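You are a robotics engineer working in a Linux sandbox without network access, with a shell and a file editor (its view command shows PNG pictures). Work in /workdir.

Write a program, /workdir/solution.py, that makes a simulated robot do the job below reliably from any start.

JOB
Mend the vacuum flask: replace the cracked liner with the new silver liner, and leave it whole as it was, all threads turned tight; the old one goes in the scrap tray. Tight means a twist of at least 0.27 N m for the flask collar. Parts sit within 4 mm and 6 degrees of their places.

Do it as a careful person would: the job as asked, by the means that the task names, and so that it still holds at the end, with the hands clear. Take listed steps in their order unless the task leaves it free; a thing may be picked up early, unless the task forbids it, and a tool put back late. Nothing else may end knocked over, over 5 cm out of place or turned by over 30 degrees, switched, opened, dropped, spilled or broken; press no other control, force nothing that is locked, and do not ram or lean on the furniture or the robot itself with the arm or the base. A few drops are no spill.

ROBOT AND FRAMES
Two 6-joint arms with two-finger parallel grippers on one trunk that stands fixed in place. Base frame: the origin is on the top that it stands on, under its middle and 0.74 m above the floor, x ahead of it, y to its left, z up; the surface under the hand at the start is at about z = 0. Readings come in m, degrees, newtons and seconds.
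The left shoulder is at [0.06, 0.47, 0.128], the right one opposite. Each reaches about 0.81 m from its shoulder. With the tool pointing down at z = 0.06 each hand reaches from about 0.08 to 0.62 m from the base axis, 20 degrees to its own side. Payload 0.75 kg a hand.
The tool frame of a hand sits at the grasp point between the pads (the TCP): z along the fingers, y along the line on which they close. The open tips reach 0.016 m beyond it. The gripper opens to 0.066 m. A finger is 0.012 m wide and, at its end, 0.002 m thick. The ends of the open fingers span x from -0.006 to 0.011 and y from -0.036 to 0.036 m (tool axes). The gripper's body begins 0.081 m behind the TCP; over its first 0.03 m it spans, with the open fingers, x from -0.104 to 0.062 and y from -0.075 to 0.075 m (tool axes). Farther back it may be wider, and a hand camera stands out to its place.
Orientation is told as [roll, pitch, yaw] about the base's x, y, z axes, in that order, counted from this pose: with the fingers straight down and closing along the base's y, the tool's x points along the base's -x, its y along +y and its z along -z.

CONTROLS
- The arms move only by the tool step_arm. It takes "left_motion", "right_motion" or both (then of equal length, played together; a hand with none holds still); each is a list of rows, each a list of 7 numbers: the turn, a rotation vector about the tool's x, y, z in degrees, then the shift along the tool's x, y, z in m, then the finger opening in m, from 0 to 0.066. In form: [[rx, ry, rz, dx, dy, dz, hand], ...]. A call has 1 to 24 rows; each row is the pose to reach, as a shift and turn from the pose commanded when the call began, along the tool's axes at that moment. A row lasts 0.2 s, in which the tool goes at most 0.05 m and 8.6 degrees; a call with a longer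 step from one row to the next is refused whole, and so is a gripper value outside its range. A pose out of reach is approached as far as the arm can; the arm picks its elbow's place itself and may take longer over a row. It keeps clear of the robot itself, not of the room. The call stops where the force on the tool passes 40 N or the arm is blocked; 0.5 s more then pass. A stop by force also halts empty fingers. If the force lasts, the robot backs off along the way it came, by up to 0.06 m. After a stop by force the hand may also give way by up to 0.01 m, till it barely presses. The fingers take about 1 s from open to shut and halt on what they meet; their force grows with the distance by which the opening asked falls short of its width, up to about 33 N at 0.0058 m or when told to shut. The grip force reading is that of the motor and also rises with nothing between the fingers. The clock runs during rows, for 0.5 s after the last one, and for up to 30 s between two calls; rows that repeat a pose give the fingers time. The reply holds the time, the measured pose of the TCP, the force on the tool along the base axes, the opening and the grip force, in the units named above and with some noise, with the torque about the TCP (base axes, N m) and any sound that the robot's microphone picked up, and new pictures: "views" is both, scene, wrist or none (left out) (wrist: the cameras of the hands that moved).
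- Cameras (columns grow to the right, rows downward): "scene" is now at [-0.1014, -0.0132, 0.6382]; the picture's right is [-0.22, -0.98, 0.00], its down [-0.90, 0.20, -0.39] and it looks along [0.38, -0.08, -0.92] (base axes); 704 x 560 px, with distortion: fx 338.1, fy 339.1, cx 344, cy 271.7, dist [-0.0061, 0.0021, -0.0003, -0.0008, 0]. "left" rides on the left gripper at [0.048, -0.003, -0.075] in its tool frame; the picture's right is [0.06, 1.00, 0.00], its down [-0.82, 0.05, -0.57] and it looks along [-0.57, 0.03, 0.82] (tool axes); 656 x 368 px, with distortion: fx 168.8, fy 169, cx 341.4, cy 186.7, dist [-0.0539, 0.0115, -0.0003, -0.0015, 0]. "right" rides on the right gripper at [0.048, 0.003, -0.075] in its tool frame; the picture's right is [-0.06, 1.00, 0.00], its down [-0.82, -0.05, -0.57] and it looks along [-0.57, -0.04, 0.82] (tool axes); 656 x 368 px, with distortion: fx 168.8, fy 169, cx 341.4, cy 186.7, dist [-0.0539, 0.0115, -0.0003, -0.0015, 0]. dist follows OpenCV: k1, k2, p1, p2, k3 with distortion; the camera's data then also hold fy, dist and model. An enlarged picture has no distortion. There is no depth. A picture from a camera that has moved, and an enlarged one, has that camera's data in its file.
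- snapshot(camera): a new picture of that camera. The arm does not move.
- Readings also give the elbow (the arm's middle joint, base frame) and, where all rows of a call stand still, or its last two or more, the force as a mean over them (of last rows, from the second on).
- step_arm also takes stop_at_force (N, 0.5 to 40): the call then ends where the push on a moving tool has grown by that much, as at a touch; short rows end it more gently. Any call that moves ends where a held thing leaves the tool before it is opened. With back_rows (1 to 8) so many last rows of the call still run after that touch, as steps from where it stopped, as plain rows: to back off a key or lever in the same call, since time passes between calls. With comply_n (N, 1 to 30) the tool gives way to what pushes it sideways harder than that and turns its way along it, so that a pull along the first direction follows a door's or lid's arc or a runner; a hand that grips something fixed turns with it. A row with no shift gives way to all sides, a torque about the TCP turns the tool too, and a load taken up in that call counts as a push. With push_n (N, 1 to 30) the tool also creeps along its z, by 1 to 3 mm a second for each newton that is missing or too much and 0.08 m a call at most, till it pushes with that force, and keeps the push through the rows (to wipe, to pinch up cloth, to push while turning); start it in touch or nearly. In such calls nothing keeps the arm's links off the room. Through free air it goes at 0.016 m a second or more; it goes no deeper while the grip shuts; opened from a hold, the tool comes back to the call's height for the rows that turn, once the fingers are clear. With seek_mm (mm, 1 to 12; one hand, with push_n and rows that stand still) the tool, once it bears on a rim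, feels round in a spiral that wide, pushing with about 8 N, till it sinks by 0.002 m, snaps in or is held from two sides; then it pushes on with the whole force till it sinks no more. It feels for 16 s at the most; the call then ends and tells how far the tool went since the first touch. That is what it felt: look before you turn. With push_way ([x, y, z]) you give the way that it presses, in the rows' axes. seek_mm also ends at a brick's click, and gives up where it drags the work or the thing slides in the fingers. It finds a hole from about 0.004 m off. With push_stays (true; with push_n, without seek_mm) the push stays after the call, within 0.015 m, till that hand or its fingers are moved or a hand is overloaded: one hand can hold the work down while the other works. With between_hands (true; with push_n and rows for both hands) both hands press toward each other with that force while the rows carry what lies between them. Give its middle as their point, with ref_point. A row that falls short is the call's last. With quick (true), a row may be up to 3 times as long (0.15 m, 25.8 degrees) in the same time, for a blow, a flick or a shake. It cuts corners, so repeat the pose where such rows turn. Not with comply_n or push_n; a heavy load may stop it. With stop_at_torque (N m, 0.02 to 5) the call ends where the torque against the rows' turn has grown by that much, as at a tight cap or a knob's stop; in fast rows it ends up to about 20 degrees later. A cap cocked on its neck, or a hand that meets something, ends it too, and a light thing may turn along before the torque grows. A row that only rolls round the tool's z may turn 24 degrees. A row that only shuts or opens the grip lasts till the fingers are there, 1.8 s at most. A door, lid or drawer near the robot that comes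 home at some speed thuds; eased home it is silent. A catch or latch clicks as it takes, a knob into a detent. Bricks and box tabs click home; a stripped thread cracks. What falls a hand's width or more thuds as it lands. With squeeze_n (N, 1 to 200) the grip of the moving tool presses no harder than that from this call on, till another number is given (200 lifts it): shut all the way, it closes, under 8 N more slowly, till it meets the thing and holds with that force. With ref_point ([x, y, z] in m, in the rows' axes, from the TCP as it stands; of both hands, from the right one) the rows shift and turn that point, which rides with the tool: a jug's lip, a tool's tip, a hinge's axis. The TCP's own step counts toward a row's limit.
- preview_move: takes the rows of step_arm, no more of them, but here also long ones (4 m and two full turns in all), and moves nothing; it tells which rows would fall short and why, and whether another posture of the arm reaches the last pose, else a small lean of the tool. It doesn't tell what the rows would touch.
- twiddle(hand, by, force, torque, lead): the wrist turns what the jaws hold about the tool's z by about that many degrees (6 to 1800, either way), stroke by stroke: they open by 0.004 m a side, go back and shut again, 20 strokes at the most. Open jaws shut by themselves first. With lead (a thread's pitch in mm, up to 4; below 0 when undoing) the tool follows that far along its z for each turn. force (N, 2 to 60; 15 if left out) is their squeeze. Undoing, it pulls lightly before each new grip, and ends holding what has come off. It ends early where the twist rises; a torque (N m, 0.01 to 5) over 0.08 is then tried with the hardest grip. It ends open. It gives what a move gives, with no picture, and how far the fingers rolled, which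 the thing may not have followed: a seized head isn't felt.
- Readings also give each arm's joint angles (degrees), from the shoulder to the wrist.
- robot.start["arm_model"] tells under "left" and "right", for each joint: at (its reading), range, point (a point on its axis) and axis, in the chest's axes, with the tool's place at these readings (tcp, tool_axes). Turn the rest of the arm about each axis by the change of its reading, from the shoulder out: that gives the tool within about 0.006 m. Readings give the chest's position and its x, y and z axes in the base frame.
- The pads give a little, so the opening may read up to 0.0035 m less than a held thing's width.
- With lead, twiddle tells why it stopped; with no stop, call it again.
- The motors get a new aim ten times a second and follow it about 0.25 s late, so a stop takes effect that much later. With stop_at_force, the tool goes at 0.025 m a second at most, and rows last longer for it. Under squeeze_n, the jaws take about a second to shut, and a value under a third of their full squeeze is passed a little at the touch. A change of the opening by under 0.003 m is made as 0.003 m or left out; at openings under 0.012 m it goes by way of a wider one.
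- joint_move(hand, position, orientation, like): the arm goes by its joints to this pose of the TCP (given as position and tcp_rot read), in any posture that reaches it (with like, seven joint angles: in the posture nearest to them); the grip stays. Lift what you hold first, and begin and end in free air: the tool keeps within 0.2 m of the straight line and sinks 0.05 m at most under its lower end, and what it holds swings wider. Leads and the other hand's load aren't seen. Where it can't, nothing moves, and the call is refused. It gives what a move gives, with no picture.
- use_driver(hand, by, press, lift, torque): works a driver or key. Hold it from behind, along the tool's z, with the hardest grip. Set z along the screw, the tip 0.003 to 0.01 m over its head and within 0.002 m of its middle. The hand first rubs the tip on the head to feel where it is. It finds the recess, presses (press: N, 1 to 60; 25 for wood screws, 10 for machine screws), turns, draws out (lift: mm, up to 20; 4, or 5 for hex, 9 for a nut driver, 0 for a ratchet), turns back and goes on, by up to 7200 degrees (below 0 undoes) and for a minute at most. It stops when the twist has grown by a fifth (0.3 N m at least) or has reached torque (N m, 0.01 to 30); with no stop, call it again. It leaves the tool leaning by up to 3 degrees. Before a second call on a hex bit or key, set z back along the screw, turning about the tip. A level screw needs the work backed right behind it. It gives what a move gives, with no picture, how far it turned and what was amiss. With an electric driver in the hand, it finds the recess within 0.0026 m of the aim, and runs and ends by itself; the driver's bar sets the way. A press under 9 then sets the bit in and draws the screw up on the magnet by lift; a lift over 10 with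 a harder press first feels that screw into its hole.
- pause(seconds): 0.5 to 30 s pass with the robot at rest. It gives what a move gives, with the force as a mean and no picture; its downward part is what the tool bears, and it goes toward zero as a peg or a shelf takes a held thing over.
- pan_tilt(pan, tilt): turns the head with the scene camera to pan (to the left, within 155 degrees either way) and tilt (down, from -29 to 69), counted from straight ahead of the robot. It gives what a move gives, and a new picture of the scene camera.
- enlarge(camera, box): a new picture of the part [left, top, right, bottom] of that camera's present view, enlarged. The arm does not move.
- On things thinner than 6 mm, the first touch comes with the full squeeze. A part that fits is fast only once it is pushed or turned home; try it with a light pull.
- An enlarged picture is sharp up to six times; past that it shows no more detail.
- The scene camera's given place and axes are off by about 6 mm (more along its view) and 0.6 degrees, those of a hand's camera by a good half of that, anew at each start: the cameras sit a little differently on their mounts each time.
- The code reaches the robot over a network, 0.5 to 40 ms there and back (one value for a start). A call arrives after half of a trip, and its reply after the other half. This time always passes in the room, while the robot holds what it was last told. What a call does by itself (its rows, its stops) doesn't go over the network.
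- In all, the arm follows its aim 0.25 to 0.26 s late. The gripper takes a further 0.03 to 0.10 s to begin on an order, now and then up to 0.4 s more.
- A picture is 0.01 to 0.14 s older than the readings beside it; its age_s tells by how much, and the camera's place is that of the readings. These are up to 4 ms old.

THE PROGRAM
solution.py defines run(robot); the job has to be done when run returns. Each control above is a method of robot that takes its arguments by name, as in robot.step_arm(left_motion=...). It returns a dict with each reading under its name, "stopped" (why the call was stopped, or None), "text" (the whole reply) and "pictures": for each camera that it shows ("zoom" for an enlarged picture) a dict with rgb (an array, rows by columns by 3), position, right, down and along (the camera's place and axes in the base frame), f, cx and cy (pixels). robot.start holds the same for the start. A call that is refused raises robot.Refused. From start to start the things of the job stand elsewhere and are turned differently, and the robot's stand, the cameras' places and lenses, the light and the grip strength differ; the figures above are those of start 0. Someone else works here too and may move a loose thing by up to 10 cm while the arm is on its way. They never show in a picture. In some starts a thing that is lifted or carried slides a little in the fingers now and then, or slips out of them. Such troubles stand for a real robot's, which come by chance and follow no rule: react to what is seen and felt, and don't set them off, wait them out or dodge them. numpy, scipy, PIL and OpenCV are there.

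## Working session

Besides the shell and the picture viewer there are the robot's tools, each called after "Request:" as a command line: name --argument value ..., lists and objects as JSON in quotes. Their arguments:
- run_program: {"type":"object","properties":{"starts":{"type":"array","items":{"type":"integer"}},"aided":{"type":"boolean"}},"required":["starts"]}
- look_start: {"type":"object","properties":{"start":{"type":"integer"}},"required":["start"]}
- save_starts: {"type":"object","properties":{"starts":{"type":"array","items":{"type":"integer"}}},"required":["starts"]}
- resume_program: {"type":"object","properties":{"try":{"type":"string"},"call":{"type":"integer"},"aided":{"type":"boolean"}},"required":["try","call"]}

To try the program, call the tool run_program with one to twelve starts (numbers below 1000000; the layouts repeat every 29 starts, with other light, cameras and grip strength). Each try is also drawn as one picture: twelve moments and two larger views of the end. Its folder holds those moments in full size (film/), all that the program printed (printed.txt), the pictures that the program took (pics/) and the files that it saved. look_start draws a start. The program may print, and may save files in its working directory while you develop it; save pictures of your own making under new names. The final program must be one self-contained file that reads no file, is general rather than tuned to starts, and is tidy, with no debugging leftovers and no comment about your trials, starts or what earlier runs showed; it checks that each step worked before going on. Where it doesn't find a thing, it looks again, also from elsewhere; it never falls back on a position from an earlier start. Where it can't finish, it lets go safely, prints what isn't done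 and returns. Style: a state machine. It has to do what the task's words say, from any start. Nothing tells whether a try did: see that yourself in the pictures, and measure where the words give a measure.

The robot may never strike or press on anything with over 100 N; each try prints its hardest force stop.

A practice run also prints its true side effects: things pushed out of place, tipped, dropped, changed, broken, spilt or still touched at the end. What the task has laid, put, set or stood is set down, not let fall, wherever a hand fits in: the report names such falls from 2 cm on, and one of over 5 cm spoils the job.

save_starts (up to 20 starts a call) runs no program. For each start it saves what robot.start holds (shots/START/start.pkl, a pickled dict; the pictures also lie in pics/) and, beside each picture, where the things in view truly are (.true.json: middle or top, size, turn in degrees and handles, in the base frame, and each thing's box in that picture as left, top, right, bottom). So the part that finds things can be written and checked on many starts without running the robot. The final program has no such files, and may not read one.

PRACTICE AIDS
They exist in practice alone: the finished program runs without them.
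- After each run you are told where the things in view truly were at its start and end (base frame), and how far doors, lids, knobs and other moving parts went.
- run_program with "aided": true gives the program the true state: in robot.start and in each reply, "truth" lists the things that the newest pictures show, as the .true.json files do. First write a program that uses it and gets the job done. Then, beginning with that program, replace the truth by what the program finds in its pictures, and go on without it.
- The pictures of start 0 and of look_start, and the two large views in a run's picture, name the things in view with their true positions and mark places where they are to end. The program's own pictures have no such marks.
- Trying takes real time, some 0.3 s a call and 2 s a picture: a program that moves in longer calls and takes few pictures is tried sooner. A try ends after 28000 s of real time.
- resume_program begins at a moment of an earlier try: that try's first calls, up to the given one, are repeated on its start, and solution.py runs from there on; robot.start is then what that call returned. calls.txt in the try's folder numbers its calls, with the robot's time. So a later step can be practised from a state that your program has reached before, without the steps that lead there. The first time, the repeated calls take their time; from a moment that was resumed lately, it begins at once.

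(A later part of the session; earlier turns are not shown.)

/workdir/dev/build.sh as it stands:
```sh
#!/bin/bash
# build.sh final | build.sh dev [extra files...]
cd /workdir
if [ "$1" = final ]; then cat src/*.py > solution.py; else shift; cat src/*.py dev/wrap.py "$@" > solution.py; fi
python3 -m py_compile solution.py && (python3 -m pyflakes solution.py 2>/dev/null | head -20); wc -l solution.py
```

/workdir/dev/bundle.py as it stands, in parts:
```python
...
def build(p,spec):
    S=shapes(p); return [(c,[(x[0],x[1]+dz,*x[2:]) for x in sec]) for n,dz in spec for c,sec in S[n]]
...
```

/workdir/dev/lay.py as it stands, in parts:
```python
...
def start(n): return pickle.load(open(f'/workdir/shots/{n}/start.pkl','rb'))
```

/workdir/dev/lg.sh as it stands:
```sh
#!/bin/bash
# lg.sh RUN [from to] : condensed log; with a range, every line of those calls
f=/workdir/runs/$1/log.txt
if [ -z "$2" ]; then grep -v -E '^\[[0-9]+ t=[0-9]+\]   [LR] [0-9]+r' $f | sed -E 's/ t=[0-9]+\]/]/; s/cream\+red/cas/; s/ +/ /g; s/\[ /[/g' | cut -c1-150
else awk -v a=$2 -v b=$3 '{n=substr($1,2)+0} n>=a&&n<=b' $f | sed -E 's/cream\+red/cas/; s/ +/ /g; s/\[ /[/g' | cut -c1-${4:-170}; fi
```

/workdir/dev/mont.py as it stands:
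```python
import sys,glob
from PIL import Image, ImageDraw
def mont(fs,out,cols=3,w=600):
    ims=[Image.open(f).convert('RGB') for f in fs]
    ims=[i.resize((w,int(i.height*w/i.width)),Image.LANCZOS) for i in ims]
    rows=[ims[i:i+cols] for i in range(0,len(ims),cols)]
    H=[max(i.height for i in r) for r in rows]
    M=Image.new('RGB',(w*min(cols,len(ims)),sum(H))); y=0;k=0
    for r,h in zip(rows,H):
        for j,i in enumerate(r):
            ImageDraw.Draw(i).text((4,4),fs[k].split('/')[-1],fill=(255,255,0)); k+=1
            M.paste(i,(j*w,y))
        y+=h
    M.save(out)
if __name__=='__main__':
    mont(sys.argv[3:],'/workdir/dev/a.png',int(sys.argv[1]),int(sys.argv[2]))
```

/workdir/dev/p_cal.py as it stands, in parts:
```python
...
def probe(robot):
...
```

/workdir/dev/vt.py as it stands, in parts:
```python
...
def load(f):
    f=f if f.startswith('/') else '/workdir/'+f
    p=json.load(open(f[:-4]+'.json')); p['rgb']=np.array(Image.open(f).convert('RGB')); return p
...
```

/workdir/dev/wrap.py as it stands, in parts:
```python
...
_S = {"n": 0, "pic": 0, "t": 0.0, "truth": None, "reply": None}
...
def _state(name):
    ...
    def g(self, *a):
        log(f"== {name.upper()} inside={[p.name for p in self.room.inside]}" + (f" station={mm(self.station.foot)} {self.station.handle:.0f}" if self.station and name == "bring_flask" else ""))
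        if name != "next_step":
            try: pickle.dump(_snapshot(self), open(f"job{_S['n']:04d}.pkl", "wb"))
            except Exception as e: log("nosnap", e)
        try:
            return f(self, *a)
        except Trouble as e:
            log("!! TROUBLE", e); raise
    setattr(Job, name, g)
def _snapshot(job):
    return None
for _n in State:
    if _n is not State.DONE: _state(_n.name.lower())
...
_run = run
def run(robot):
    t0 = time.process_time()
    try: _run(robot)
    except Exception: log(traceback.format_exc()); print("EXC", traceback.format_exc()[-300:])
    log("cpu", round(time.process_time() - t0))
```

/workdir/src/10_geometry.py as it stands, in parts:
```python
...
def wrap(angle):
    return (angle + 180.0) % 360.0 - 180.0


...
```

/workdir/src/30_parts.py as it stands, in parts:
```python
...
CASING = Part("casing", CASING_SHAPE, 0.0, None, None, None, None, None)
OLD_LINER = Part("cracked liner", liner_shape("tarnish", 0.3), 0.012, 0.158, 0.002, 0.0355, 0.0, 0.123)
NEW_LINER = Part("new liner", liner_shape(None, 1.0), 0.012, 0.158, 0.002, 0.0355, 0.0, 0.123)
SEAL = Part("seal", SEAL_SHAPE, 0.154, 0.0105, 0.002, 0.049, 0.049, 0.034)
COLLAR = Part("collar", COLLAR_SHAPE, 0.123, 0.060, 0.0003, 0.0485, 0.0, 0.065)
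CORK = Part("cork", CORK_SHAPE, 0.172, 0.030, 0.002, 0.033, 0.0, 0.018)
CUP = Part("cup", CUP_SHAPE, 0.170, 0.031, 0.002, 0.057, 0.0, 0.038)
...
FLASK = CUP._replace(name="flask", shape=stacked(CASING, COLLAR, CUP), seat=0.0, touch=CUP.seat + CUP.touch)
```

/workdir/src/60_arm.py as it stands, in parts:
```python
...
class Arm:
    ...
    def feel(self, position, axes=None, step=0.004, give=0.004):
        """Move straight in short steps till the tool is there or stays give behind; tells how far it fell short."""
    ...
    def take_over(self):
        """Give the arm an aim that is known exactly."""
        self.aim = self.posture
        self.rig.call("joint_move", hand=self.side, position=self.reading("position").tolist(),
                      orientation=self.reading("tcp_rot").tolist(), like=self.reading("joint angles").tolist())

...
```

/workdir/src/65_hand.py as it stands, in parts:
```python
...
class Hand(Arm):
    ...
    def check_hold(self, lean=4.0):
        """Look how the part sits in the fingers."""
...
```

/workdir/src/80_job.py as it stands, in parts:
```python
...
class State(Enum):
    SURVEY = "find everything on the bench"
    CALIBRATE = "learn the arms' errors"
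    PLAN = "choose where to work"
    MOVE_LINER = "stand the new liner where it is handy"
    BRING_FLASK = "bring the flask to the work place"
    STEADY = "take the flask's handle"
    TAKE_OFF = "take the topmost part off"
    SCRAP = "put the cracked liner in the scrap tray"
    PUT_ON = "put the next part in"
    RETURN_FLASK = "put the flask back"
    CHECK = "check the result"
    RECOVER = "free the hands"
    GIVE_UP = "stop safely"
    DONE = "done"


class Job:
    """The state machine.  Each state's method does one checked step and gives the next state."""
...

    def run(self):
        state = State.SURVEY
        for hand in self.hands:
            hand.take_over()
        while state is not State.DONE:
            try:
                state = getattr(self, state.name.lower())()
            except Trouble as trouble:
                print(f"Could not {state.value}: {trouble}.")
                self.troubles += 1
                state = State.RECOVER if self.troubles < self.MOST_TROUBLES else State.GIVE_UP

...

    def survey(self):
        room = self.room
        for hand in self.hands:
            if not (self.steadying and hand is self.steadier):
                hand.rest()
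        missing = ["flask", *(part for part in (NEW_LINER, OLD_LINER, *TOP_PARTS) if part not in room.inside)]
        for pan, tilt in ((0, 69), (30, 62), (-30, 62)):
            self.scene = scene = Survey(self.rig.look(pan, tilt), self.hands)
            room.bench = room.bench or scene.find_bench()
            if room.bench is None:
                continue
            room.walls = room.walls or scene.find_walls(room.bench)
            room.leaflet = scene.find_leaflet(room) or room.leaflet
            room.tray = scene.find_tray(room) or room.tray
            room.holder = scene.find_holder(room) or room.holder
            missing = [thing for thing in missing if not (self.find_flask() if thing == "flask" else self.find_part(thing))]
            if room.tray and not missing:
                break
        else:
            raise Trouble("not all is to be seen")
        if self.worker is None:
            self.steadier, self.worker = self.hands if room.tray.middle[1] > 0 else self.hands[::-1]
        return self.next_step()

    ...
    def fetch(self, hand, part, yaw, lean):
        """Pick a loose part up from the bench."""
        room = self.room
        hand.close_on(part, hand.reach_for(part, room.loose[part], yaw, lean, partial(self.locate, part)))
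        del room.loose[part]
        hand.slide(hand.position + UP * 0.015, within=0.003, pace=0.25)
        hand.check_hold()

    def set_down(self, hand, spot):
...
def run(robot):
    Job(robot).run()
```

```bash
cd /workdir && dev/lg.sh 036_start9 | awk '{n=substr($1,2)+0} n>=200'; dev/lg.sh 036_start9 366 376 190
```

```text
[201] > feel short -1.0 off [0.3 -0.2 -1. ]
[207] fit#35 orange top=[162.4 -125.4 192.1] d=[-0.6 -1.5 -2.1] ax=[-0.3 -0.9] sup=0.81 sc=0.73
[207] > check_hold seal touch@[0.7 0.9 7.5] tilt [-0.3 1. ]
[210] > feel short -0.9 off [0.8 0.5 0.9]
[211] fit#36 orange top=[162.9 -124.9 209. ] d=[-0.2 0.4 -0.9] ax=[-1.7 -1.4] sup=0.71 sc=0.64
[211] > check_hold seal touch@[0.6 0.5 8.4] tilt [-1.3 0.3]
[214] fit#37 orange top=[299.3 -478.1 32.8] d=[0.1 -0.3 0.2] ax=[-0. -0.8] sup=0.68 sc=0.61
[214] > check_hold seal touch@[0.9 0.6 8.2] tilt [-1.1 0.1]
[221] > feel short 0.2 off [1. 0.4 0.2]
[221] > put short -1.8 target [300. -480. 0.]
[226] > feel short 0.6 off [-0.3 -0.2 -0.6]
[226] == SCRAP inside=['cracked liner']
[232] fit#38 cas top=[166.4 -119. 134.6] d=[3. 5.3 0.2] ax=[0. -0.] sup=0.85 sc=0.81
[233] fit#39 tarnish top=[166.3 -117.8 188.3] d=[-0.1 1.3 0.7] ax=[0. 0.1] sup=0.86 sc=0.70
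[236] fit#40 tarnish top=[166.4 -117.8 188.1] d=[-0.1 1.2 0.5] ax=[0. 0.1] sup=0.87 sc=0.73
[247] > feel short -0.0 off [0.3 0.6 -0.7]
[265] > feel short 3.6 off [0.8 -0.3 -3.6]
[266] fit#41 tarnish top=[166.8 -119.3 319.5] d=[-0.6 -0.9 0. ] ax=[0.3 -0.6] sup=0.86 sc=0.78
[266] > check_hold cracked liner touch@[1.6 -1.4 8.4] tilt [-40.7 -0.1]
[269] fit#42 tarnish top=[35.8 238.4 238.9] d=[0. 0.1 -0.1] ax=[-0.2 0.1] sup=0.81 sc=0.74
[269] > check_hold cracked liner touch@[1.8 -1.3 8.4] tilt [-40.7 -0.2]
[291] > feel short 1.4 off [-0.2 -1. 1.4]
[291] > put short -0.6 target [38. 237.5 4. ]
[300] > feel short -0.7 off [-0.4 -0.4 1.4]
[300] == STEADY inside=[]
[304] fit#43 cas top=[164.3 -120.3 135.4] d=[-2.1 -1.3 0.8] ax=[-0.3 -0.2] sup=0.72 sc=0.71
[304] handle 63 q=0.95
[311] fit#44 cas top=[166.1 -118.2 135.7] d=[1.8 2.2 0.3] ax=[0.2 0.5] sup=0.75 sc=0.69
[311] handle 63 q=0.93
[314] == PUT_ON inside=[]
[316] fit#45 cas top=[164.8 -122.8 133.5] d=[-1.3 -4.6 -2.2] ax=[-0.2 0.1] sup=0.80 sc=0.74
[319] fit#46 None top=[30.2 -217.7 175.8] d=[-0.4 2. -0.2] ax=[-0.1 -0.3] sup=0.86 sc=0.76
[322] fit#47 None top=[30.5 -217.6 175.5] d=[0.2 -0. -0.3] ax=[-0.1 -0.1] sup=0.88 sc=0.71
[327] > feel short 0.4 off [0.6 0.3 0.4]
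[330] fit#48 None top=[30.2 -218.3 189. ] d=[-0.1 -0.2 -0.4] ax=[-0.4 -0.1] sup=0.89 sc=0.71
[330] > check_hold new liner touch@[2.7 0.4 8.5] tilt [0.1 0.1]
[332] fit#49 None top=[166.4 -121.9 326.9] d=[-0. 0.2 0. ] ax=[0.1 0.5] sup=0.88 sc=0.77
[332] > check_hold new liner touch@[2.7 0.5 8.5] tilt [0.1 0.2]
[340] > feel short -0.1 off [-0.9 -0.1 -0.1]
[352] > feel short -2.0 off [-0.3 0.1 -2.1]
[355] > feel short 3.0 off [1.2 0. 3. ]
[355] > put short 1.0 target [165.1 -122.9 10.5]
[362] > feel short -0.9 off [0.1 -0.3 0.9]
[362] == PUT_ON inside=['new liner']
[364] fit#50 cas top=[165.2 -124.3 134.1] d=[0.4 -1.5 0.6] ax=[-0.1 -0. ] sup=0.81 sc=0.77
[365] fit#51 None top=[165.8 -122.9 188.3] d=[0.7 1.4 1.2] ax=[-0.2 -0.1] sup=0.79 sc=0.79
[369] fit#52 orange top=[304.6 -482.7 8.4] d=[3.6 -3.2 -1.8] ax=[-0.7 0.4] sup=0.95 sc=0.90
[371] fit#53 orange top=[304.5 -482.5 9.5] d=[-0.1 0.1 1.1] ax=[-0.3 0.1] sup=0.77 sc=0.86
[374] > feel short 0.3 off [0.5 1.4 0.3]
[376] !! TROUBLE the right arm was stopped in row 6 (right hand): the held thing left the tool; the commanded pose is now the measured one
[376] == RECOVER inside=['new liner']
[376] == GIVE_UP inside=['new liner']
[376] cpu 59
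[366 t=607] R 19r p=[297.5 -478.4 54.4] q=[-2.8 -10.8 137.7 1.1 54.4 39.8] F=[0.5, -0.6, 4.3] Mz=0.02 gap=65.8/0 
[367 t=609] R 4r p=[300.5 -476.8 54.9] q=[-2.4 -10.2 136.9 1.1 54.9 39.9] F=[-5.4, -1.1, -1.6] Mz=0.04 gap=65.8/0 
[368 t=610] R 4r p=[300.6 -477.8 55.9] q=[-2.3 -10.7 137.2 0.7 54.5 40.4] F=[5.2, -0.5, -0.3] Mz=0.0 gap=65.8/0 
[369 t=610] fit#52 orange top=[304.6 -482.7 8.4] d=[3.6 -3.2 -1.8] ax=[-0.7 0.4] sup=0.95 sc=0.90
[370 t=612] R 5r p=[303.6 -482.5 32.1] q=[-3.4 -6.6 138.7 0.7 48.9 38.9] F=[0.1, 0.1, 3.8] Mz=-0.02 gap=65.8/0 
[371 t=612] fit#53 orange top=[304.5 -482.5 9.5] d=[-0.1 0.1 1.1] ax=[-0.3 0.1] sup=0.77 sc=0.86
[372 t=614] R 4r p=[304.1 -481.7 26.7] q=[-2.8 -5.6 139. 0.2 47.7 39.4] F=[-0.1, -0.6, 4.4] Mz=-0.04 gap=65.8/0 
[373 t=616] R 4r p=[303.8 -481.6 21.4] q=[-2.8 -4.9 139.6 0.2 46.2 39.8] F=[-0.1, 0.9, 2.9] Mz=0.06 gap=65.8/0 
[374 t=617] R 4r p=[304.4 -481.6 16.3] q=[-2.8 -4. 139.9 0.2 44.8 39.8] F=[0.2, 0.3, 3.1] Mz=0.0 gap=65.8/0 
[374 t=617] > feel short 0.3 off [0.5 1.4 0.3]
[375 t=618] R 1r p=[303.4 -482.6 16.2] q=[-3.2 -4. 140. 0.5 45. 39.2] F=[-1.9, -0.8, 11.7] Mz=-0.02 gap=50.0/4 
[376 t=620] R 6r p=[303.5 -481.6 31.4] q=[-3.1 -6.7 139. 0.6 48.5 39.6] F=[0.3, 0.6, -0.2] Mz=-0.02 gap=49.0/0 stopped in row 6 (right hand): the held thing left the tool; the commanded pose
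[376 t=620] !! TROUBLE the right arm was stopped in row 6 (right hand): the held thing left the tool; the commanded pose is now the measured one
[376 t=620] == RECOVER inside=['new liner']
[376 t=620] == GIVE_UP inside=['new liner']
[376 t=620] cpu 59
```

```bash
cd /workdir && dev/lg.sh 036_start4 205 220 190; f=$(ls runs/036_start4/fit*.jpg | tail -2); g=$(ls runs/036_start9/fit*.jpg | tail -4); python3 dev/mont.py 3 520 $f $g
```

```text
[205 t=364] R 5r p=[172.5 -153.3 190.7] q=[71.2 -3.3 101. -1.3 83.2 -142.8] F=[1.9, 9.0, 1.9] Mz=-0.03 gap=66.0/0 
[206 t=364] fit#34 tarnish+orange top=[168. -146.1 187.6] d=[-0.5 -0.3 -0.5] ax=[0.9 0.9] sup=0.62 sc=0.64
[207 t=367] R 5r p=[174.1 -153.6 184.3] q=[71.2 -3.1 102.1 -1.7 81.9 -143.1] F=[1.2, 0.5, 3.8] Mz=0.01 gap=66.0/0 
[208 t=368] R 4r p=[172.7 -153.1 177.6] q=[71.5 -3. 103.3 -1.7 80.5 -142.4] F=[0.2, 0.8, 3.4] Mz=0.04 gap=66.0/0 
[209 t=369] R 4r p=[171.2 -152.9 172.8] q=[71.5 -2.7 103.9 -1.4 79.9 -142.3] F=[-0.5, -0.9, 3.9] Mz=-0.01 gap=66.0/0 
[209 t=369] > feel short -0.2 off [-0.8 0.5 -0.2]
[210 t=370] R 1r p=[171.6 -152.5 171.8] q=[71.4 -2.7 104. -1.4 79.5 -142.4] F=[0.6, 1.8, 8.4] Mz=0.0 gap=50.7/5 
[211 t=372] R 5r p=[172.1 -152.7 178.5] q=[71.4 -3.2 103.3 -1.4 80.4 -142.4] F=[1.0, 0.0, -5.0] Mz=0.02 gap=50.7/6 
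[212 t=373] R 4r p=[171.8 -153.7 185.5] q=[71.4 -3.5 102.3 -1.5 81.8 -142.4] F=[0.7, 0.6, -4.8] Mz=0.03 gap=50.7/6 
[213 t=375] R 5r p=[171.7 -152.9 192.2] q=[71.4 -3.5 101. -1.4 83.2 -142.4] F=[-1.9, -6.5, -2.9] Mz=0.02 gap=50.7/6 
[214 t=377] R 5r p=[171.4 -154.6 201. ] q=[71.4 -3.9 99.7 -1.4 85. -142.4] F=[0.5, 2.1, 0.7] Mz=0.0 gap=48.1/5 stopped in row 5 (right hand): the held thing left the tool; the commanded pose
[215 t=377] fit#35 orange top=[166.8 -148.3 192.7] d=[-0.7 -0.1 -2.1] ax=[0.2 -1.1] sup=0.73 sc=0.70
[215 t=377] > check_hold seal touch@[1.3 0.7 8.9] tilt [-0.4 0.3]
[216 t=380] R 4r p=[171.9 -153.3 206.7] q=[71.5 -3.9 98.7 -1.6 85.8 -142.4] F=[-0.7, -4.7, -4.5] Mz=0.05 gap=50.2/0 
[217 t=381] R 4r p=[171.5 -152.9 212.2] q=[71.5 -3.9 97.6 -1.5 87. -142.4] F=[-1.3, -3.3, -2.6] Mz=-0.04 gap=50.2/0 
[218 t=383] R 4r p=[172.4 -152. 217.3] q=[71.3 -3.9 96.6 -1.3 87.7 -142.6] F=[-2.4, -3.7, -4.3] Mz=-0.01 gap=50.2/0 
[218 t=383] > feel short 0.4 off [0.5 1.1 -0.5]
[219 t=383] fit#36 orange top=[170.2 -145.9 201.3] d=[2.4 -0.3 -7.8] ax=[0.9 2.3] sup=0.30 sc=0.35
[219 t=383] !! TROUBLE the seal does not show in the fingers
[219 t=383] == RECOVER inside=['cracked liner']
[219 t=383] == GIVE_UP inside=['cracked liner']
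[219 t=383] cpu 40
```

View /workdir/dev/a.png

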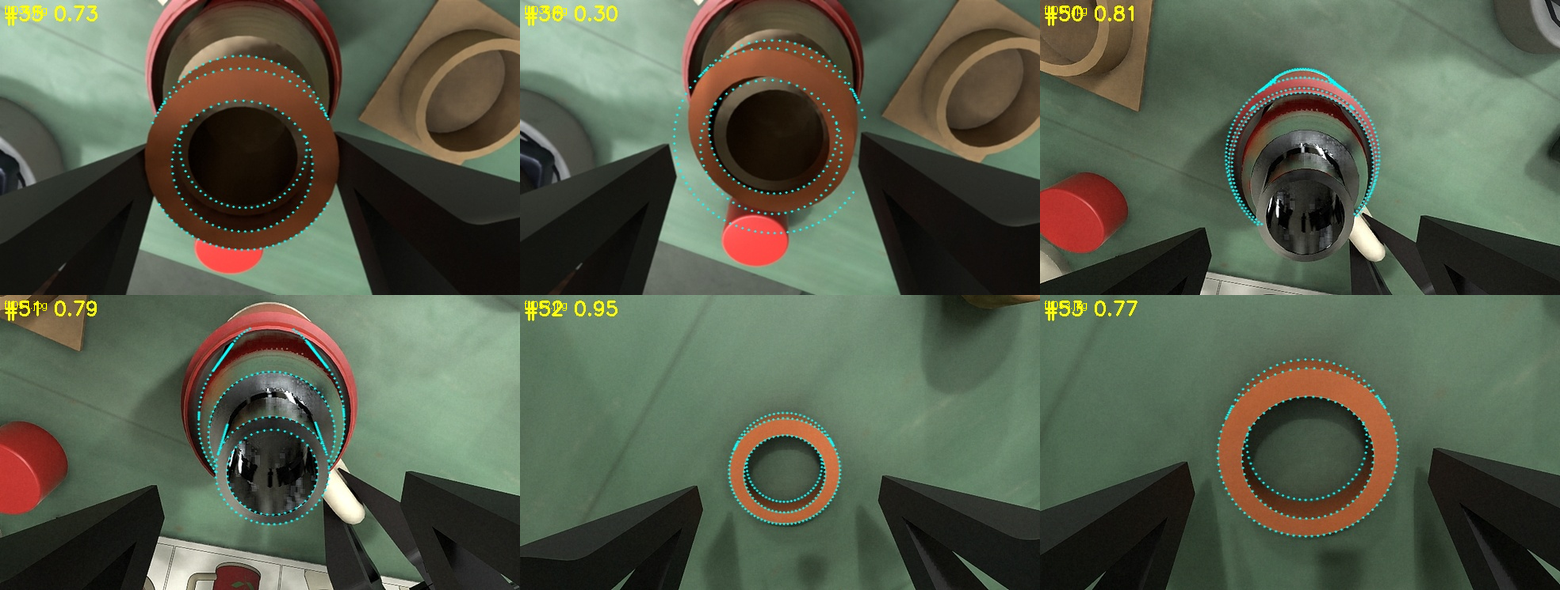

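```bash
cd /workdir && python3 - <<'E'
p='dev/wrap.py'; s=open(p).read()
s=s.replace('''            try: pickle.dump(_snapshot(self), open(f"job{_S['n']:04d}.pkl", "wb"))
''','''            try: _snapshot(self, name)
''')
s=s.replace('''def _snapshot(job):
    return None
''','''_PARTS = {p.name: p for p in (CASING, OLD_LINER, NEW_LINER, SEAL, COLLAR, CORK, CUP, FLASK)}
def _snapshot(job, name):
    import gzip
    class P(pickle.Pickler):
        def persistent_id(self, o):
            if o is job.rig.robot: return ("robot",)
            if o is job.rig.readings: return ("readings", {k: v for k, v in o.items() if k not in ("pictures", "truth")})
            if isinstance(o, Part): return ("part", o.name)
            if isinstance(o, State): return ("state", o.name)
            if isinstance(o, type) and globals().get(o.__name__) is o and o.__module__ == Job.__module__: return ("class", o.__name__)
            if isinstance(o, np.ndarray) and o.size > 100000 and o.dtype == np.float32: return ("half", o.astype(np.float16))
            if isinstance(o, dict) and o and all(isinstance(v, np.ndarray) and v.size > 100000 for v in o.values()): return ("empty",)
    with gzip.open(f"job{_S['n']:04d}.pkl", "wb", compresslevel=1) as f:
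        P(f).dump((job, name, _S["n"], _S["pic"]))
def _restore(path, robot):
    import gzip
    class U(pickle.Unpickler):
        def persistent_load(self, i):
            return {"robot": lambda: robot, "readings": lambda: i[1], "part": lambda: _PARTS[i[1]], "state": lambda: State[i[1]],
                    "class": lambda: globals()[i[1]], "half": lambda: i[1].astype(np.float32), "empty": dict}[i[0]]()
    job, name, _S["n"], _S["pic"] = U(gzip.open(path)).load()
    return job, name
RESUME, PROBE = None, None
''')
s=s.replace('''    try: _run(robot)
''','''    try:
        if RESUME:
            job, name = _restore(RESUME, robot)
            PROBE(job) if PROBE else job.run(State[name.upper()])
        else: _run(robot)
''')
open(p,'w').write(s)
p='src/80_job.py'; s=open(p).read()
s=s.replace('''    def run(self):
        state = State.SURVEY
        for hand in self.hands:
            hand.take_over()
        while''','''    def run(self, state):
        while''')
s=s.replace('''    SURVEY = "find everything''','''    START = "take the arms over"
    SURVEY = "find everything''')
s=s.replace('''    def survey(self):
''','''    def start(self):
        for hand in self.hands:
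            hand.take_over()
        return State.SURVEY

    def survey(self):
''')
s=s.replace("    Job(robot).run()","    Job(robot).run(State.START)")
open(p,'w').write(s)
p='src/30_parts.py'; s=open(p).read()
s=s.replace("0.154, 0.0105, 0.002, 0.049, 0.049, 0.034","0.154, 0.0105, 0.002, 0.048, 0.0455, 0.034")
open(p,'w').write(s)
p='src/80_job.py'; s=open(p).read()
s=s.replace('''            hand.check_hold()
            hand.feel(clear''','''            hand.opening = min(hand.opening, hand.gap - 0.003)
            hand.check_hold()
            hand.feel(clear''')
open(p,'w').write(s)
E
cat > dev/res.sh <<'E'
#!/bin/bash
# res.sh RUN CALL [probe.py] : build a dev solution that resumes from that snapshot
cd /workdir; printf 'RESUME = "/workdir/runs/%s/job%04d.pkl"\n' $1 $2 > dev/_res.py; dev/build.sh dev dev/_res.py $3
E
chmod +x dev/res.sh; dev/build.sh dev
```

```text
2071 solution.py
```

Request:
run_program --starts '[9,4]' --aided true

```text
start 9: the program ran to its end; ended at 377 s after 209 calls; force stops 0; side effects: vf seal is still touched; vf case is still touched; picture: runs/037_start9/film.png
truly, at the start (base frame, m): flask casing middle [0.196, -0.123, 0.068], turned -92.0 degrees; new silver liner middle [0.027, -0.218, 0.088], turned 73.0 degrees; flask collar middle [0.197, -0.098, 0.157], turned -92.0 degrees; flask cup middle [0.197, -0.098, 0.194], turned -92.0 degrees; scrap top [0.033, 0.193, 0.004], turned -92.0 degrees; liner holder middle [0.152, -0.3, 0.02], turned -90.0 degrees; leaflet middle [0.402, -0.03, 0.133], turned -79.0 degrees
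truly, at the end (base frame, m): flask casing middle [0.206, -0.108, 0.075], turned 91.0 degrees; new silver liner middle [0.027, -0.218, 0.088], turned 73.0 degrees; rubber seal middle [0.289, -0.253, 0.231], turned 61.0 degrees; cork middle [0.298, -0.379, 0.018], turned 29.0 degrees; flask collar middle [0.4, -0.339, 0.034], turned -167.0 degrees; flask cup middle [0.298, -0.277, 0.024], turned 44.0 degrees; cracked liner middle [0.203, -0.136, 0.104], turned 108.0 degrees; scrap top [0.033, 0.193, 0.004], turned -92.0 degrees; leaflet middle [0.402, -0.03, 0.133], turned -79.0 degrees; liner holder middle [0.152, -0.3, 0.02], turned -90.0 degrees; scrap tray middle [0.033, 0.193, 0.02], turned -92.0 degrees
Could not take the topmost part off: the right arm was stopped in row 10 (right hand): the held thing left the tool; the commanded pose is now the measured one.
Not done.

start 4: the program ran to its end; ended at 383 s after 214 calls; force stops 0; side effects: vf case is still touched; picture: runs/037_start4/film.png
truly, at the start (base frame, m): flask casing middle [0.229, -0.088, 0.068], turned -58.0 degrees; new silver liner middle [0.328, -0.229, 0.088], turned -3.0 degrees; flask collar middle [0.215, -0.067, 0.157], turned -58.0 degrees; flask cup middle [0.215, -0.067, 0.194], turned -58.0 degrees; scrap top [0.187, 0.226, 0.004], turned -58.0 degrees; scrap tray middle [0.187, 0.226, 0.02], turned -58.0 degrees; leaflet middle [0.498, -0.021, 0.133], turned -85.0 degrees; liner holder middle [0.202, -0.3, 0.02], turned -90.0 degrees
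truly, at the end (base frame, m): flask casing middle [0.177, -0.127, 0.069], turned 66.0 degrees; new silver liner middle [0.328, -0.229, 0.088], turned -3.0 degrees; rubber seal middle [0.166, -0.152, 0.161], turned 72.0 degrees; cork middle [0.317, -0.386, 0.018], turned 0.0 degrees; flask collar middle [0.439, -0.365, 0.034], turned -135.0 degrees; flask cup middle [0.001, -0.16, 0.024], turned 90.0 degrees; cracked liner middle [0.165, -0.151, 0.101], turned 72.0 degrees; scrap top [0.187, 0.226, 0.004], turned -58.0 degrees; liner holder middle [0.202, -0.3, 0.02], turned -90.0 degrees; leaflet middle [0.498, -0.021, 0.133], turned -85.0 degrees; scrap tray middle [0.187, 0.226, 0.02], turned -58.0 degrees
Could not take the topmost part off: the right arm was stopped in row 5 (right hand): the held thing left the tool; the commanded pose is now the measured one.
Not done.
```

```bash
cd /workdir && dev/lg.sh 037_start9 199 210 190; echo; dev/lg.sh 037_start4 205 215 190; ls runs/037_start*/job*
```

```text
[199 t=361] R 4r p=[165.2 -130.7 176.5] q=[72.6 0.6 99.2 0.3 81. -124.9] F=[1.3, 0.9, 2.6] Mz=-0.02 gap=65.8/0 
[200 t=362] R 4r p=[165.1 -130.6 171.2] q=[72.6 0.7 100.2 0.3 79.8 -124.9] F=[0.2, 1.2, 3.7] Mz=0.01 gap=65.8/0 
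[200 t=362] > feel short -0.5 off [0.9 -0. -0.6]
[201 t=364] R 1r p=[164.7 -130.6 169.9] q=[72.7 0.8 100.2 0.3 79.8 -124.9] F=[1.5, 0.4, 5.6] Mz=0.05 gap=50.6/22 
[202 t=365] R 5r p=[164.9 -129.9 177.7] q=[72.6 0.8 98.7 0.4 81.5 -125. ] F=[0.7, 0.1, -4.2] Mz=0.01 gap=50.6/23 
[203 t=366] R 4r p=[164.7 -129.8 184.9] q=[72.7 0.6 97.6 0.4 82.9 -125. ] F=[0.3, 0.0, -4.5] Mz=-0.03 gap=50.6/22 
[204 t=368] R 4r p=[164.6 -130. 192.1] q=[72.7 0.4 96.4 0.4 84.3 -125. ] F=[-0.2, 0.0, -4.1] Mz=-0.02 gap=50.6/22 
[205 t=369] R 4r p=[164.5 -129.9 199.7] q=[72.7 0.3 95.1 0.4 85.8 -125. ] F=[-1.1, 1.5, -6.1] Mz=-0.04 gap=47.8/13 
[206 t=370] R 4r p=[165. -130.1 206.9] q=[72.7 0.1 94. 0.3 86.9 -125. ] F=[-0.2, 2.7, -5.3] Mz=-0.01 gap=47.8/14 
[207 t=372] R 4r p=[165.2 -130. 214.3] q=[72.6 0.1 92.6 0.3 88.4 -125. ] F=[-0.1, 1.2, -6.0] Mz=-0.02 gap=47.8/14 
[207 t=372] > feel short 1.6 off [0.4 0.7 -1.6]
[208 t=372] fit#35 orange top=[168.2 -130.1 207.8] d=[-0.3 -1.6 -2.1] ax=[0.1 0.1] sup=0.74 sc=0.74
[208 t=372] > check_hold seal touch@[0.8 1.4 8.3] tilt [-0.1 0.1]
[209 t=376] R 15r p=[283.1 -253.5 245.8] q=[43.9 -8.3 96.1 0.4 93.5 -125.3] F=[-1.3, -0.9, -2.4] Mz=0.0 gap=44.2/2 stopped in row 10 (right hand): the held thing left the tool; the commanded
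[209 t=376] !! TROUBLE the right arm was stopped in row 10 (right hand): the held thing left the tool; the commanded pose is now the measured one
[209 t=376] == RECOVER inside=['cracked liner']
[209 t=376] == GIVE_UP inside=['cracked liner']
[209 t=376] cpu 46

[205 t=370] R 4r p=[169.6 -151.3 172.5] q=[71.9 -2.3 103.4 -1.5 80.3 -142.1] F=[0.1, 0.3, 4.6] Mz=-0.02 gap=66.0/0 
[205 t=370] > feel short -1.0 off [-0.6 0.1 -1. ]
[206 t=371] R 1r p=[169.6 -151.1 172.1] q=[71.9 -2.2 103.4 -1.5 80.2 -142.1] F=[0.6, 0.4, 6.2] Mz=0.0 gap=50.4/26 
[207 t=373] R 5r p=[170.6 -150.9 180.8] q=[71.8 -2.5 102.1 -1.6 81.8 -142.2] F=[1.0, 1.3, -5.1] Mz=0.03 gap=50.4/26 
[208 t=374] R 4r p=[169.4 -150.1 187.9] q=[72.1 -2.6 100.8 -1.6 83.1 -142. ] F=[0.7, 1.2, -4.2] Mz=0.04 gap=50.4/25 
[209 t=376] R 4r p=[169.1 -150.7 195.9] q=[72.1 -2.8 99.6 -1.6 84.7 -142. ] F=[0.0, 1.0, -5.0] Mz=0.02 gap=50.4/26 
[210 t=378] R 4r p=[169.3 -150.3 203.2] q=[72. -2.9 98.3 -1.5 86. -142.1] F=[0.5, 1.8, -5.5] Mz=0.03 gap=47.8/11 
[211 t=379] R 4r p=[169.7 -150.2 210.3] q=[72. -3. 97. -1.5 87.5 -142.1] F=[0.3, 1.9, -6.0] Mz=-0.01 gap=47.8/10 
[212 t=380] R 4r p=[170.6 -150.8 217. ] q=[71.8 -3.1 95.8 -1.5 88.8 -142.4] F=[0.2, 1.7, -6.0] Mz=-0.06 gap=47.8/11 
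[212 t=380] > feel short 1.1 off [0.5 0.5 -1.1]
[213 t=380] fit#35 orange top=[166.2 -144.8 209.3] d=[-0.4 -0.6 -1.8] ax=[0.6 -0.2] sup=0.74 sc=0.72
[213 t=380] > check_hold seal touch@[1.7 0.9 8.4] tilt [-0.1 0.3]
[214 t=383] R 16r p=[164.8 -193.8 268.4] q=[70.2 -10.4 93.8 -1.4 98.6 -142.2] F=[-1.1, -3.4, -0.8] Mz=-0.02 gap=45.5/0 stopped in row 5 (right hand): the held thing left the tool; the comman
[214 t=383] !! TROUBLE the right arm was stopped in row 5 (right hand): the held thing left the tool; the commanded pose is now the measured one
[214 t=383] == RECOVER inside=['cracked liner']
[214 t=383] == GIVE_UP inside=['cracked liner']
[214 t=383] cpu 46
runs/037_start4/job0000.pkl
runs/037_start4/job0002.pkl
runs/037_start4/job0007.pkl
runs/037_start4/job0017.pkl
runs/037_start4/job0027.pkl
runs/037_start4/job0058.pkl
runs/037_start4/job0067.pkl
runs/037_start4/job0109.pkl
runs/037_start4/job0136.pkl
runs/037_start4/job0195.pkl
runs/037_start4/job0214.pkl
runs/037_start9/job0000.pkl
runs/037_start9/job0002.pkl
runs/037_start9/job0007.pkl
runs/037_start9/job0017.pkl
runs/037_start9/job0028.pkl
runs/037_start9/job0054.pkl
runs/037_start9/job0062.pkl
runs/037_start9/job0097.pkl
runs/037_start9/job0125.pkl
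runs/037_start9/job0192.pkl
runs/037_start9/job0209.pkl
```

View /workdir/runs/037_start9/film.png

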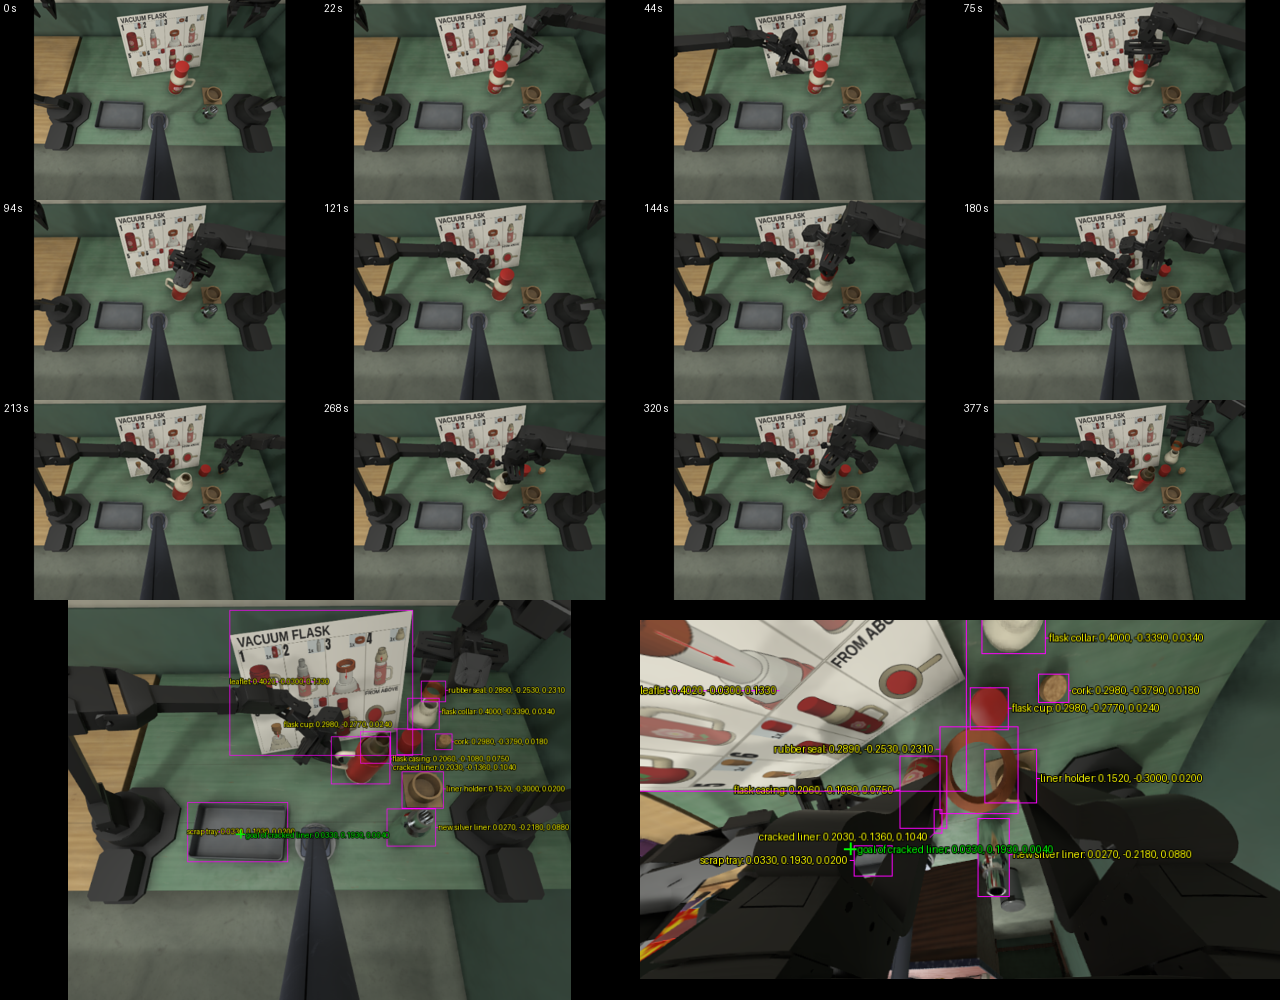

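```bash
cd /workdir && ls runs | tr '\n' ' '; grep -l -i "seal" runs/0[12]*/solution.py; for r in 014 019 020; do echo == $r; cat runs/${r}_start0/printed.txt | cut -c1-170 | head -32; done
```

```text
002_start1 003_start0 004_start0 005_start0 006_start0 007_start0 008_start0 009_start0 010_start0 011_start0 012_start0 013_start0 014_start0 015_start0 016_start0 017_start0 017_start12 017_start9 018_start0 018_start12 018_start9 019_start0 020_start0 021_start0 022_start0 023_start0 024_start0 025_start0 026_start0 027_start1 027_start12 027_start16 027_start17 027_start2 027_start8 028_start0 028_start9 029_start1 029_start13 030_start1 031_start1 031_start2 031_start3 033_start11 033_start4 033_start9 034_start9 035_start9 036_start4 036_start9 037_start4 037_start9 runs/013_start0/solution.py
runs/014_start0/solution.py
runs/019_start0/solution.py
runs/020_start0/solution.py
runs/029_start1/solution.py
runs/029_start13/solution.py
== 014
[2]  t=282.0 p=[0.1479, -0.0839, 0.1713] r=[0.2, 0.2, 0.0] F=[-0.4, 0.1, 2.5] M=[-0.16, 0.04, -0.04] gap=0.0658 gf=0.0 stop=None
[3]  t=283.9 p=[0.1477, -0.0842, 0.1699] r=[0.1, 0.2, 0.0] F=[-1.4, -1.9, 1.6] M=[0.06, 0.01, 0.0] gap=0.0503 gf=8.0 stop=None
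      T flask casing [0.15, -0.055, 0.068] sz [0.132, 0.082, 0.135] yaw 93.0 tilt 0 [0.0, 0.135] 
      T rubber seal [0.152, -0.081, 0.16] sz [0.052, 0.052, 0.012] yaw 94.0 tilt 0 [0.154, 0.166] 
      T cracked liner [0.152, -0.08, 0.1] sz [0.064, 0.064, 0.176] yaw 94.0 tilt 0 [0.012, 0.188] 
[6]  t=285.4 p=[0.1478, -0.0852, 0.1794] r=[-0.6, 0.3, 0.0] F=[-1.2, -5.1, -3.8] M=[0.22, -0.06, 0.02] gap=0.0503 gf=8.6 stop=None
   >> 
      T flask casing [0.15, -0.055, 0.068] sz [0.132, 0.082, 0.135] yaw 93.0 tilt 0 [0.0, 0.135] 
      T rubber seal [0.152, -0.082, 0.169] sz [0.052, 0.052, 0.012] yaw 94.0 tilt 1 [0.163, 0.176] 
      T cracked liner [0.152, -0.081, 0.1] sz [0.064, 0.064, 0.176] yaw 94.0 tilt 0 [0.012, 0.188] 
[8]  t=286.8 p=[0.1476, -0.0844, 0.1945] r=[-0.8, 0.4, 0.0] F=[-1.8, -5.0, -5.3] M=[0.22, 0.01, -0.02] gap=0.0503 gf=8.5 stop=None
   >> 
      T flask casing [0.15, -0.055, 0.068] sz [0.132, 0.082, 0.135] yaw 93.0 tilt 0 [0.0, 0.135] 
      T rubber seal [0.152, -0.081, 0.185] sz [0.052, 0.052, 0.012] yaw 94.0 tilt 1 [0.178, 0.191] 
      T cracked liner [0.152, -0.081, 0.1] sz [0.064, 0.064, 0.176] yaw 94.0 tilt 0 [0.012, 0.188] 
[10]  t=288.8 p=[0.1477, -0.084, 0.2106] r=[-0.9, 0.4, 0.0] F=[-0.2, -5.2, -0.4] M=[0.12, -0.08, 0.01] gap=0.0389 gf=1.8 stop=None
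   >> 
      T flask casing [0.15, -0.055, 0.068] sz [0.132, 0.082, 0.135] yaw 93.0 tilt 0 [0.0, 0.135] 
      T rubber seal [0.152, -0.081, 0.194] sz [0.052, 0.052, 0.012] yaw 94.0 tilt 1 [0.187, 0.2] 
      T cracked liner [0.152, -0.078, 0.1] sz [0.064, 0.064, 0.176] yaw 93.0 tilt 0 [0.012, 0.188] 
[19] seal down t=299.5 p=[0.3596, -0.5803, 0.0208] r=[0.1, -0.1, -0.2] F=[0.3, -0.9, 5.8] M=[0.12, 0.21, -0.05] gap=0.0368 gf=4.4 stop=None
   >> 
      T rubber seal [0.362, -0.582, 0.006] sz [0.052, 0.052, 0.012] yaw 99.0 tilt 0 [0.0, 0.012] 
[30]  t=314.8 p=[0.1468, -0.0836, 0.1779] r=[0.1, 0.1, -0.2] F=[0.1, -0.7, 5.5] M=[-0.23, 0.04, 0.02] gap=0.035 gf=32.7 stop=None
[31]  t=316.8 p=[0.147, -0.0839, 0.2202] r=[-0.6, 0.3, -0.2] F=[-2.0, -7.5, -5.9] M=[0.21, -0.05, 0.01] gap=0.035 gf=32.9 stop=None
   >> 
      T flask casing [0.15, -0.055, 0.068] sz [0.132, 0.082, 0.135] yaw 93.0 tilt 0 [0.0, 0.135] 
      T cracked liner [0.151, -0.08, 0.143] sz [0.064, 0.064, 0.176] yaw 93.0 tilt 0 [0.054, 0.231] 
[33]  t=318.8 p=[0.1467, -0.0852, 0.2728] r=[-0.2, 0.2, -0.2] F=[-1.6, -7.8, -6.8] M=[0.27, -0.05, 0.01] gap=0.035 gf=33.2 stop=None
   >> 
      T flask casing [0.15, -0.055, 0.068] sz [0.132, 0.082, 0.135] yaw 93.0 tilt 0 [0.0, 0.135] 
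      T cracked liner [0.151, -0.081, 0.195] sz [0.064, 0.064, 0.176] yaw 93.0 tilt 0 [0.107, 0.283] 
== 019
[1]  t=323.0 p=[0.148, -0.0795, 0.2401] r=[-1.8, 0.3, -0.2] F=[1.9, 9.9, 3.0] M=[-0.21, 0.15, 0.01] gap=0.035 gf=32.4 stop=None
      T flask casing [0.15, -0.055, 0.068] sz [0.132, 0.082, 0.135] yaw 93.0 tilt 0 [0.0, 0.135] 
      T new silver liner [0.0, -0.33, 0.088] sz [0.064, 0.064, 0.176] yaw 3.0 tilt 0 [0.0, 0.176] 
      T rubber seal [0.361, -0.582, 0.006] sz [0.052, 0.052, 0.012] yaw 96.0 tilt 0 [0.0, 0.012] 
      T cork [0.275, -0.573, 0.018] sz [0.035, 0.035, 0.036] yaw 88.0 tilt 0 [0.0, 0.036] 
      T flask collar [0.384, -0.471, 0.034] sz [0.085, 0.083, 0.067] yaw -13.0 tilt 0 [0.0, 0.067] 
      T flask cup [0.28, -0.473, 0.024] sz [0.059, 0.058, 0.047] yaw -109.0 tilt 0 [0.0, 0.047] 
      T cracked liner [0.152, -0.078, 0.162] sz [0.064, 0.064, 0.176] yaw 93.0 tilt 1 [0.073, 0.251] 
[4]  t=324.2 p=[0.1467, -0.0829, 0.178] r=[-0.1, -0.1, -0.1] F=[2.1, 8.7, 1.0] M=[-0.32, 0.08, 0.01] gap=0.035 gf=32.8 stop=None
      T flask casing [0.15, -0.055, 0.068] sz [0.132, 0.082, 0.135] yaw 93.0 tilt 0 [0.0, 0.135] 
      T new silver liner [0.0, -0.33, 0.088] sz [0.064, 0.064, 0.176] yaw 3.0 tilt 0 [0.0, 0.176] 
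      T rubber seal [0.361, -0.582, 0.006] sz [0.052, 0.052, 0.012] yaw 96.0 tilt 0 [0.0, 0.012] 
      T cork [0.275, -0.573, 0.018] sz [0.035, 0.035, 0.036] yaw 88.0 tilt 0 [0.0, 0.036] 
      T flask collar [0.384, -0.471, 0.034] sz [0.085, 0.083, 0.067] yaw -13.0 tilt 0 [0.0, 0.067] 
      T flask cup [0.28, -0.473, 0.024] sz [0.059, 0.058, 0.047] yaw -109.0 tilt 0 [0.0, 0.047] 
      T cracked liner [0.152, -0.079, 0.1] sz [0.064, 0.064, 0.176] yaw 94.0 tilt 1 [0.012, 0.189] 
      T flask casing [0.15, -0.055, 0.068] sz [0.132, 0.082, 0.135] yaw 93.0 tilt 0 [0.0, 0.135] 
      T new silver liner [0.0, -0.33, 0.088] sz [0.064, 0.064, 0.176] yaw 3.0 tilt 0 [0.0, 0.176] 
      T rubber seal [0.361, -0.582, 0.006] sz [0.052, 0.052, 0.012] yaw 96.0 tilt 0 [0.0, 0.012] 
      T cork [0.275, -0.573, 0.018] sz [0.035, 0.035, 0.036] yaw 88.0 tilt 0 [0.0, 0.036] 
      T flask collar [0.384, -0.471, 0.034] sz [0.085, 0.083, 0.067] yaw -13.0 tilt 0 [0.0, 0.067] 
      T flask cup [0.28, -0.473, 0.024] sz [0.059, 0.058, 0.047] yaw -109.0 tilt 0 [0.0, 0.047] 
      T cracked liner [0.152, -0.078, 0.1] sz [0.064, 0.064, 0.176] yaw 94.0 tilt 0 [0.012, 0.188] 
[14]  t=336.5 p=[0.3592, -0.5807, 0.0189] r=[-0.1, -0.1, 0.0] F=[1.5, -1.4, 3.6] M=[0.06, 0.26, 0.01] gap=0.066 gf=0.0 stop=None
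      T flask casing [0.15, -0.055, 0.068] sz [0.132, 0.082, 0.135] yaw 93.0 tilt 0 [0.0, 0.135] 
      T new silver liner [0.0, -0.33, 0.088] sz [0.064, 0.064, 0.176] yaw 3.0 tilt 0 [0.0, 0.176] 
      T rubber seal [0.361, -0.582, 0.006] sz [0.052, 0.052, 0.012] yaw 96.0 tilt 0 [0.0, 0.012] 
      T cork [0.275, -0.573, 0.018] sz [0.035, 0.035, 0.036] yaw 88.0 tilt 0 [0.0, 0.036] 
      T flask collar [0.384, -0.471, 0.034] sz [0.085, 0.083, 0.067] yaw -13.0 tilt 0 [0.0, 0.067] 
      T flask cup [0.28, -0.473, 0.024] sz [0.059, 0.058, 0.047] yaw -109.0 tilt 0 [0.0, 0.047] 
      T cracked liner [0.152, -0.078, 0.1] sz [0.064, 0.064, 0.176] yaw 94.0 tilt 0 [0.012, 0.188] 
[17] seal gripped t=342.2 p=[0.3582, -0.5802, 0.018] r=[0.0, 0.1, 0.2] F=[-1.2, -1.2, 2.1] M=[0.0, 0.0, -0.02] gap=0.0492 gf=0.8 stop=None
== 020
[1]  t=356.0 p=[0.1471, -0.0823, 0.2019] r=[-0.3, 0.2, 0.0] F=[0.9, 8.5, 3.5] M=[-0.25, 0.05, -0.02] gap=0.0496 gf=2.4 stop=None
   >> 
      T rubber seal [0.153, -0.079, 0.189] sz [0.052, 0.052, 0.012] yaw 94.0 tilt 3 [0.181, 0.197] 
[4]  t=357.6 p=[0.1473, -0.0823, 0.1932] r=[-0.1, 0.1, -0.1] F=[1.4, 7.7, 3.0] M=[-0.23, 0.04, 0.01] gap=0.0502 gf=7.0 stop=None
   >> 
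      T rubber seal [0.153, -0.079, 0.18] sz [0.052, 0.052, 0.012] yaw 94.0 tilt 3 [0.172, 0.188] 
[6]  t=359.2 p=[0.1471, -0.0826, 0.185] r=[0.1, 0.1, -0.1] F=[3.0, 7.1, 3.3] M=[-0.24, 0.05, 0.03] gap=0.0502 gf=7.7 stop=None
   >> 
      T rubber seal [0.153, -0.079, 0.172] sz [0.052, 0.052, 0.012] yaw 94.0 tilt 4 [0.164, 0.18] 
[8]  t=360.8 p=[0.1471, -0.0833, 0.176] r=[0.2, 0.1, -0.1] F=[1.2, 6.5, 3.2] M=[-0.22, 0.03, 0.0] gap=0.0502 gf=7.2 stop=None
   >> 
      T rubber seal [0.153, -0.08, 0.163] sz [0.052, 0.052, 0.012] yaw 95.0 tilt 4 [0.155, 0.171] 
   >> 
      T rubber seal [0.152, -0.078, 0.16] sz [0.052, 0.052, 0.012] yaw 93.0 tilt 0 [0.154, 0.166] 
      T cracked liner [0.152, -0.078, 0.1] sz [0.064, 0.064, 0.176] yaw 94.0 tilt 0 [0.012, 0.188] 
[18]  t=372.4 p=[0.3809, -0.4718, 0.0648] r=[-0.1, 0.0, 0.1] F=[-0.4, 0.1, 2.7] M=[-0.01, 0.03, 0.01] gap=0.066 gf=0.1 stop=None
[19] collar gripped t=374.1 p=[0.3807, -0.4718, 0.0644] r=[-0.1, 0.1, 0.0] F=[-2.8, 0.7, 3.1] M=[0.08, -0.29, 0.02] gap=0.0488 gf=32.9 stop=None
      T flask collar [0.383, -0.473, 0.034] sz [0.085, 0.083, 0.067] yaw -13.0 tilt 0 [0.0, 0.067] 
[27]  t=384.1 p=[0.1475, -0.0834, 0.261] r=[-0.2, -0.1, -0.4] F=[1.8, 8.9, 2.7] M=[0.13, 0.03, 0.03] gap=0.0488 gf=32.6 stop=None
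      T flask casing [0.15, -0.055, 0.068] sz [0.132, 0.082, 0.135] yaw 93.0 tilt 0 [0.0, 0.135] 
      T flask collar [0.153, -0.079, 0.229] sz [0.085, 0.083, 0.067] yaw -15.0 tilt 3 [0.192, 0.265] 
      T cracked liner [0.152, -0.078, 0.1] sz [0.064, 0.064, 0.176] yaw 94.0 tilt 0 [0.012, 0.188] 
```

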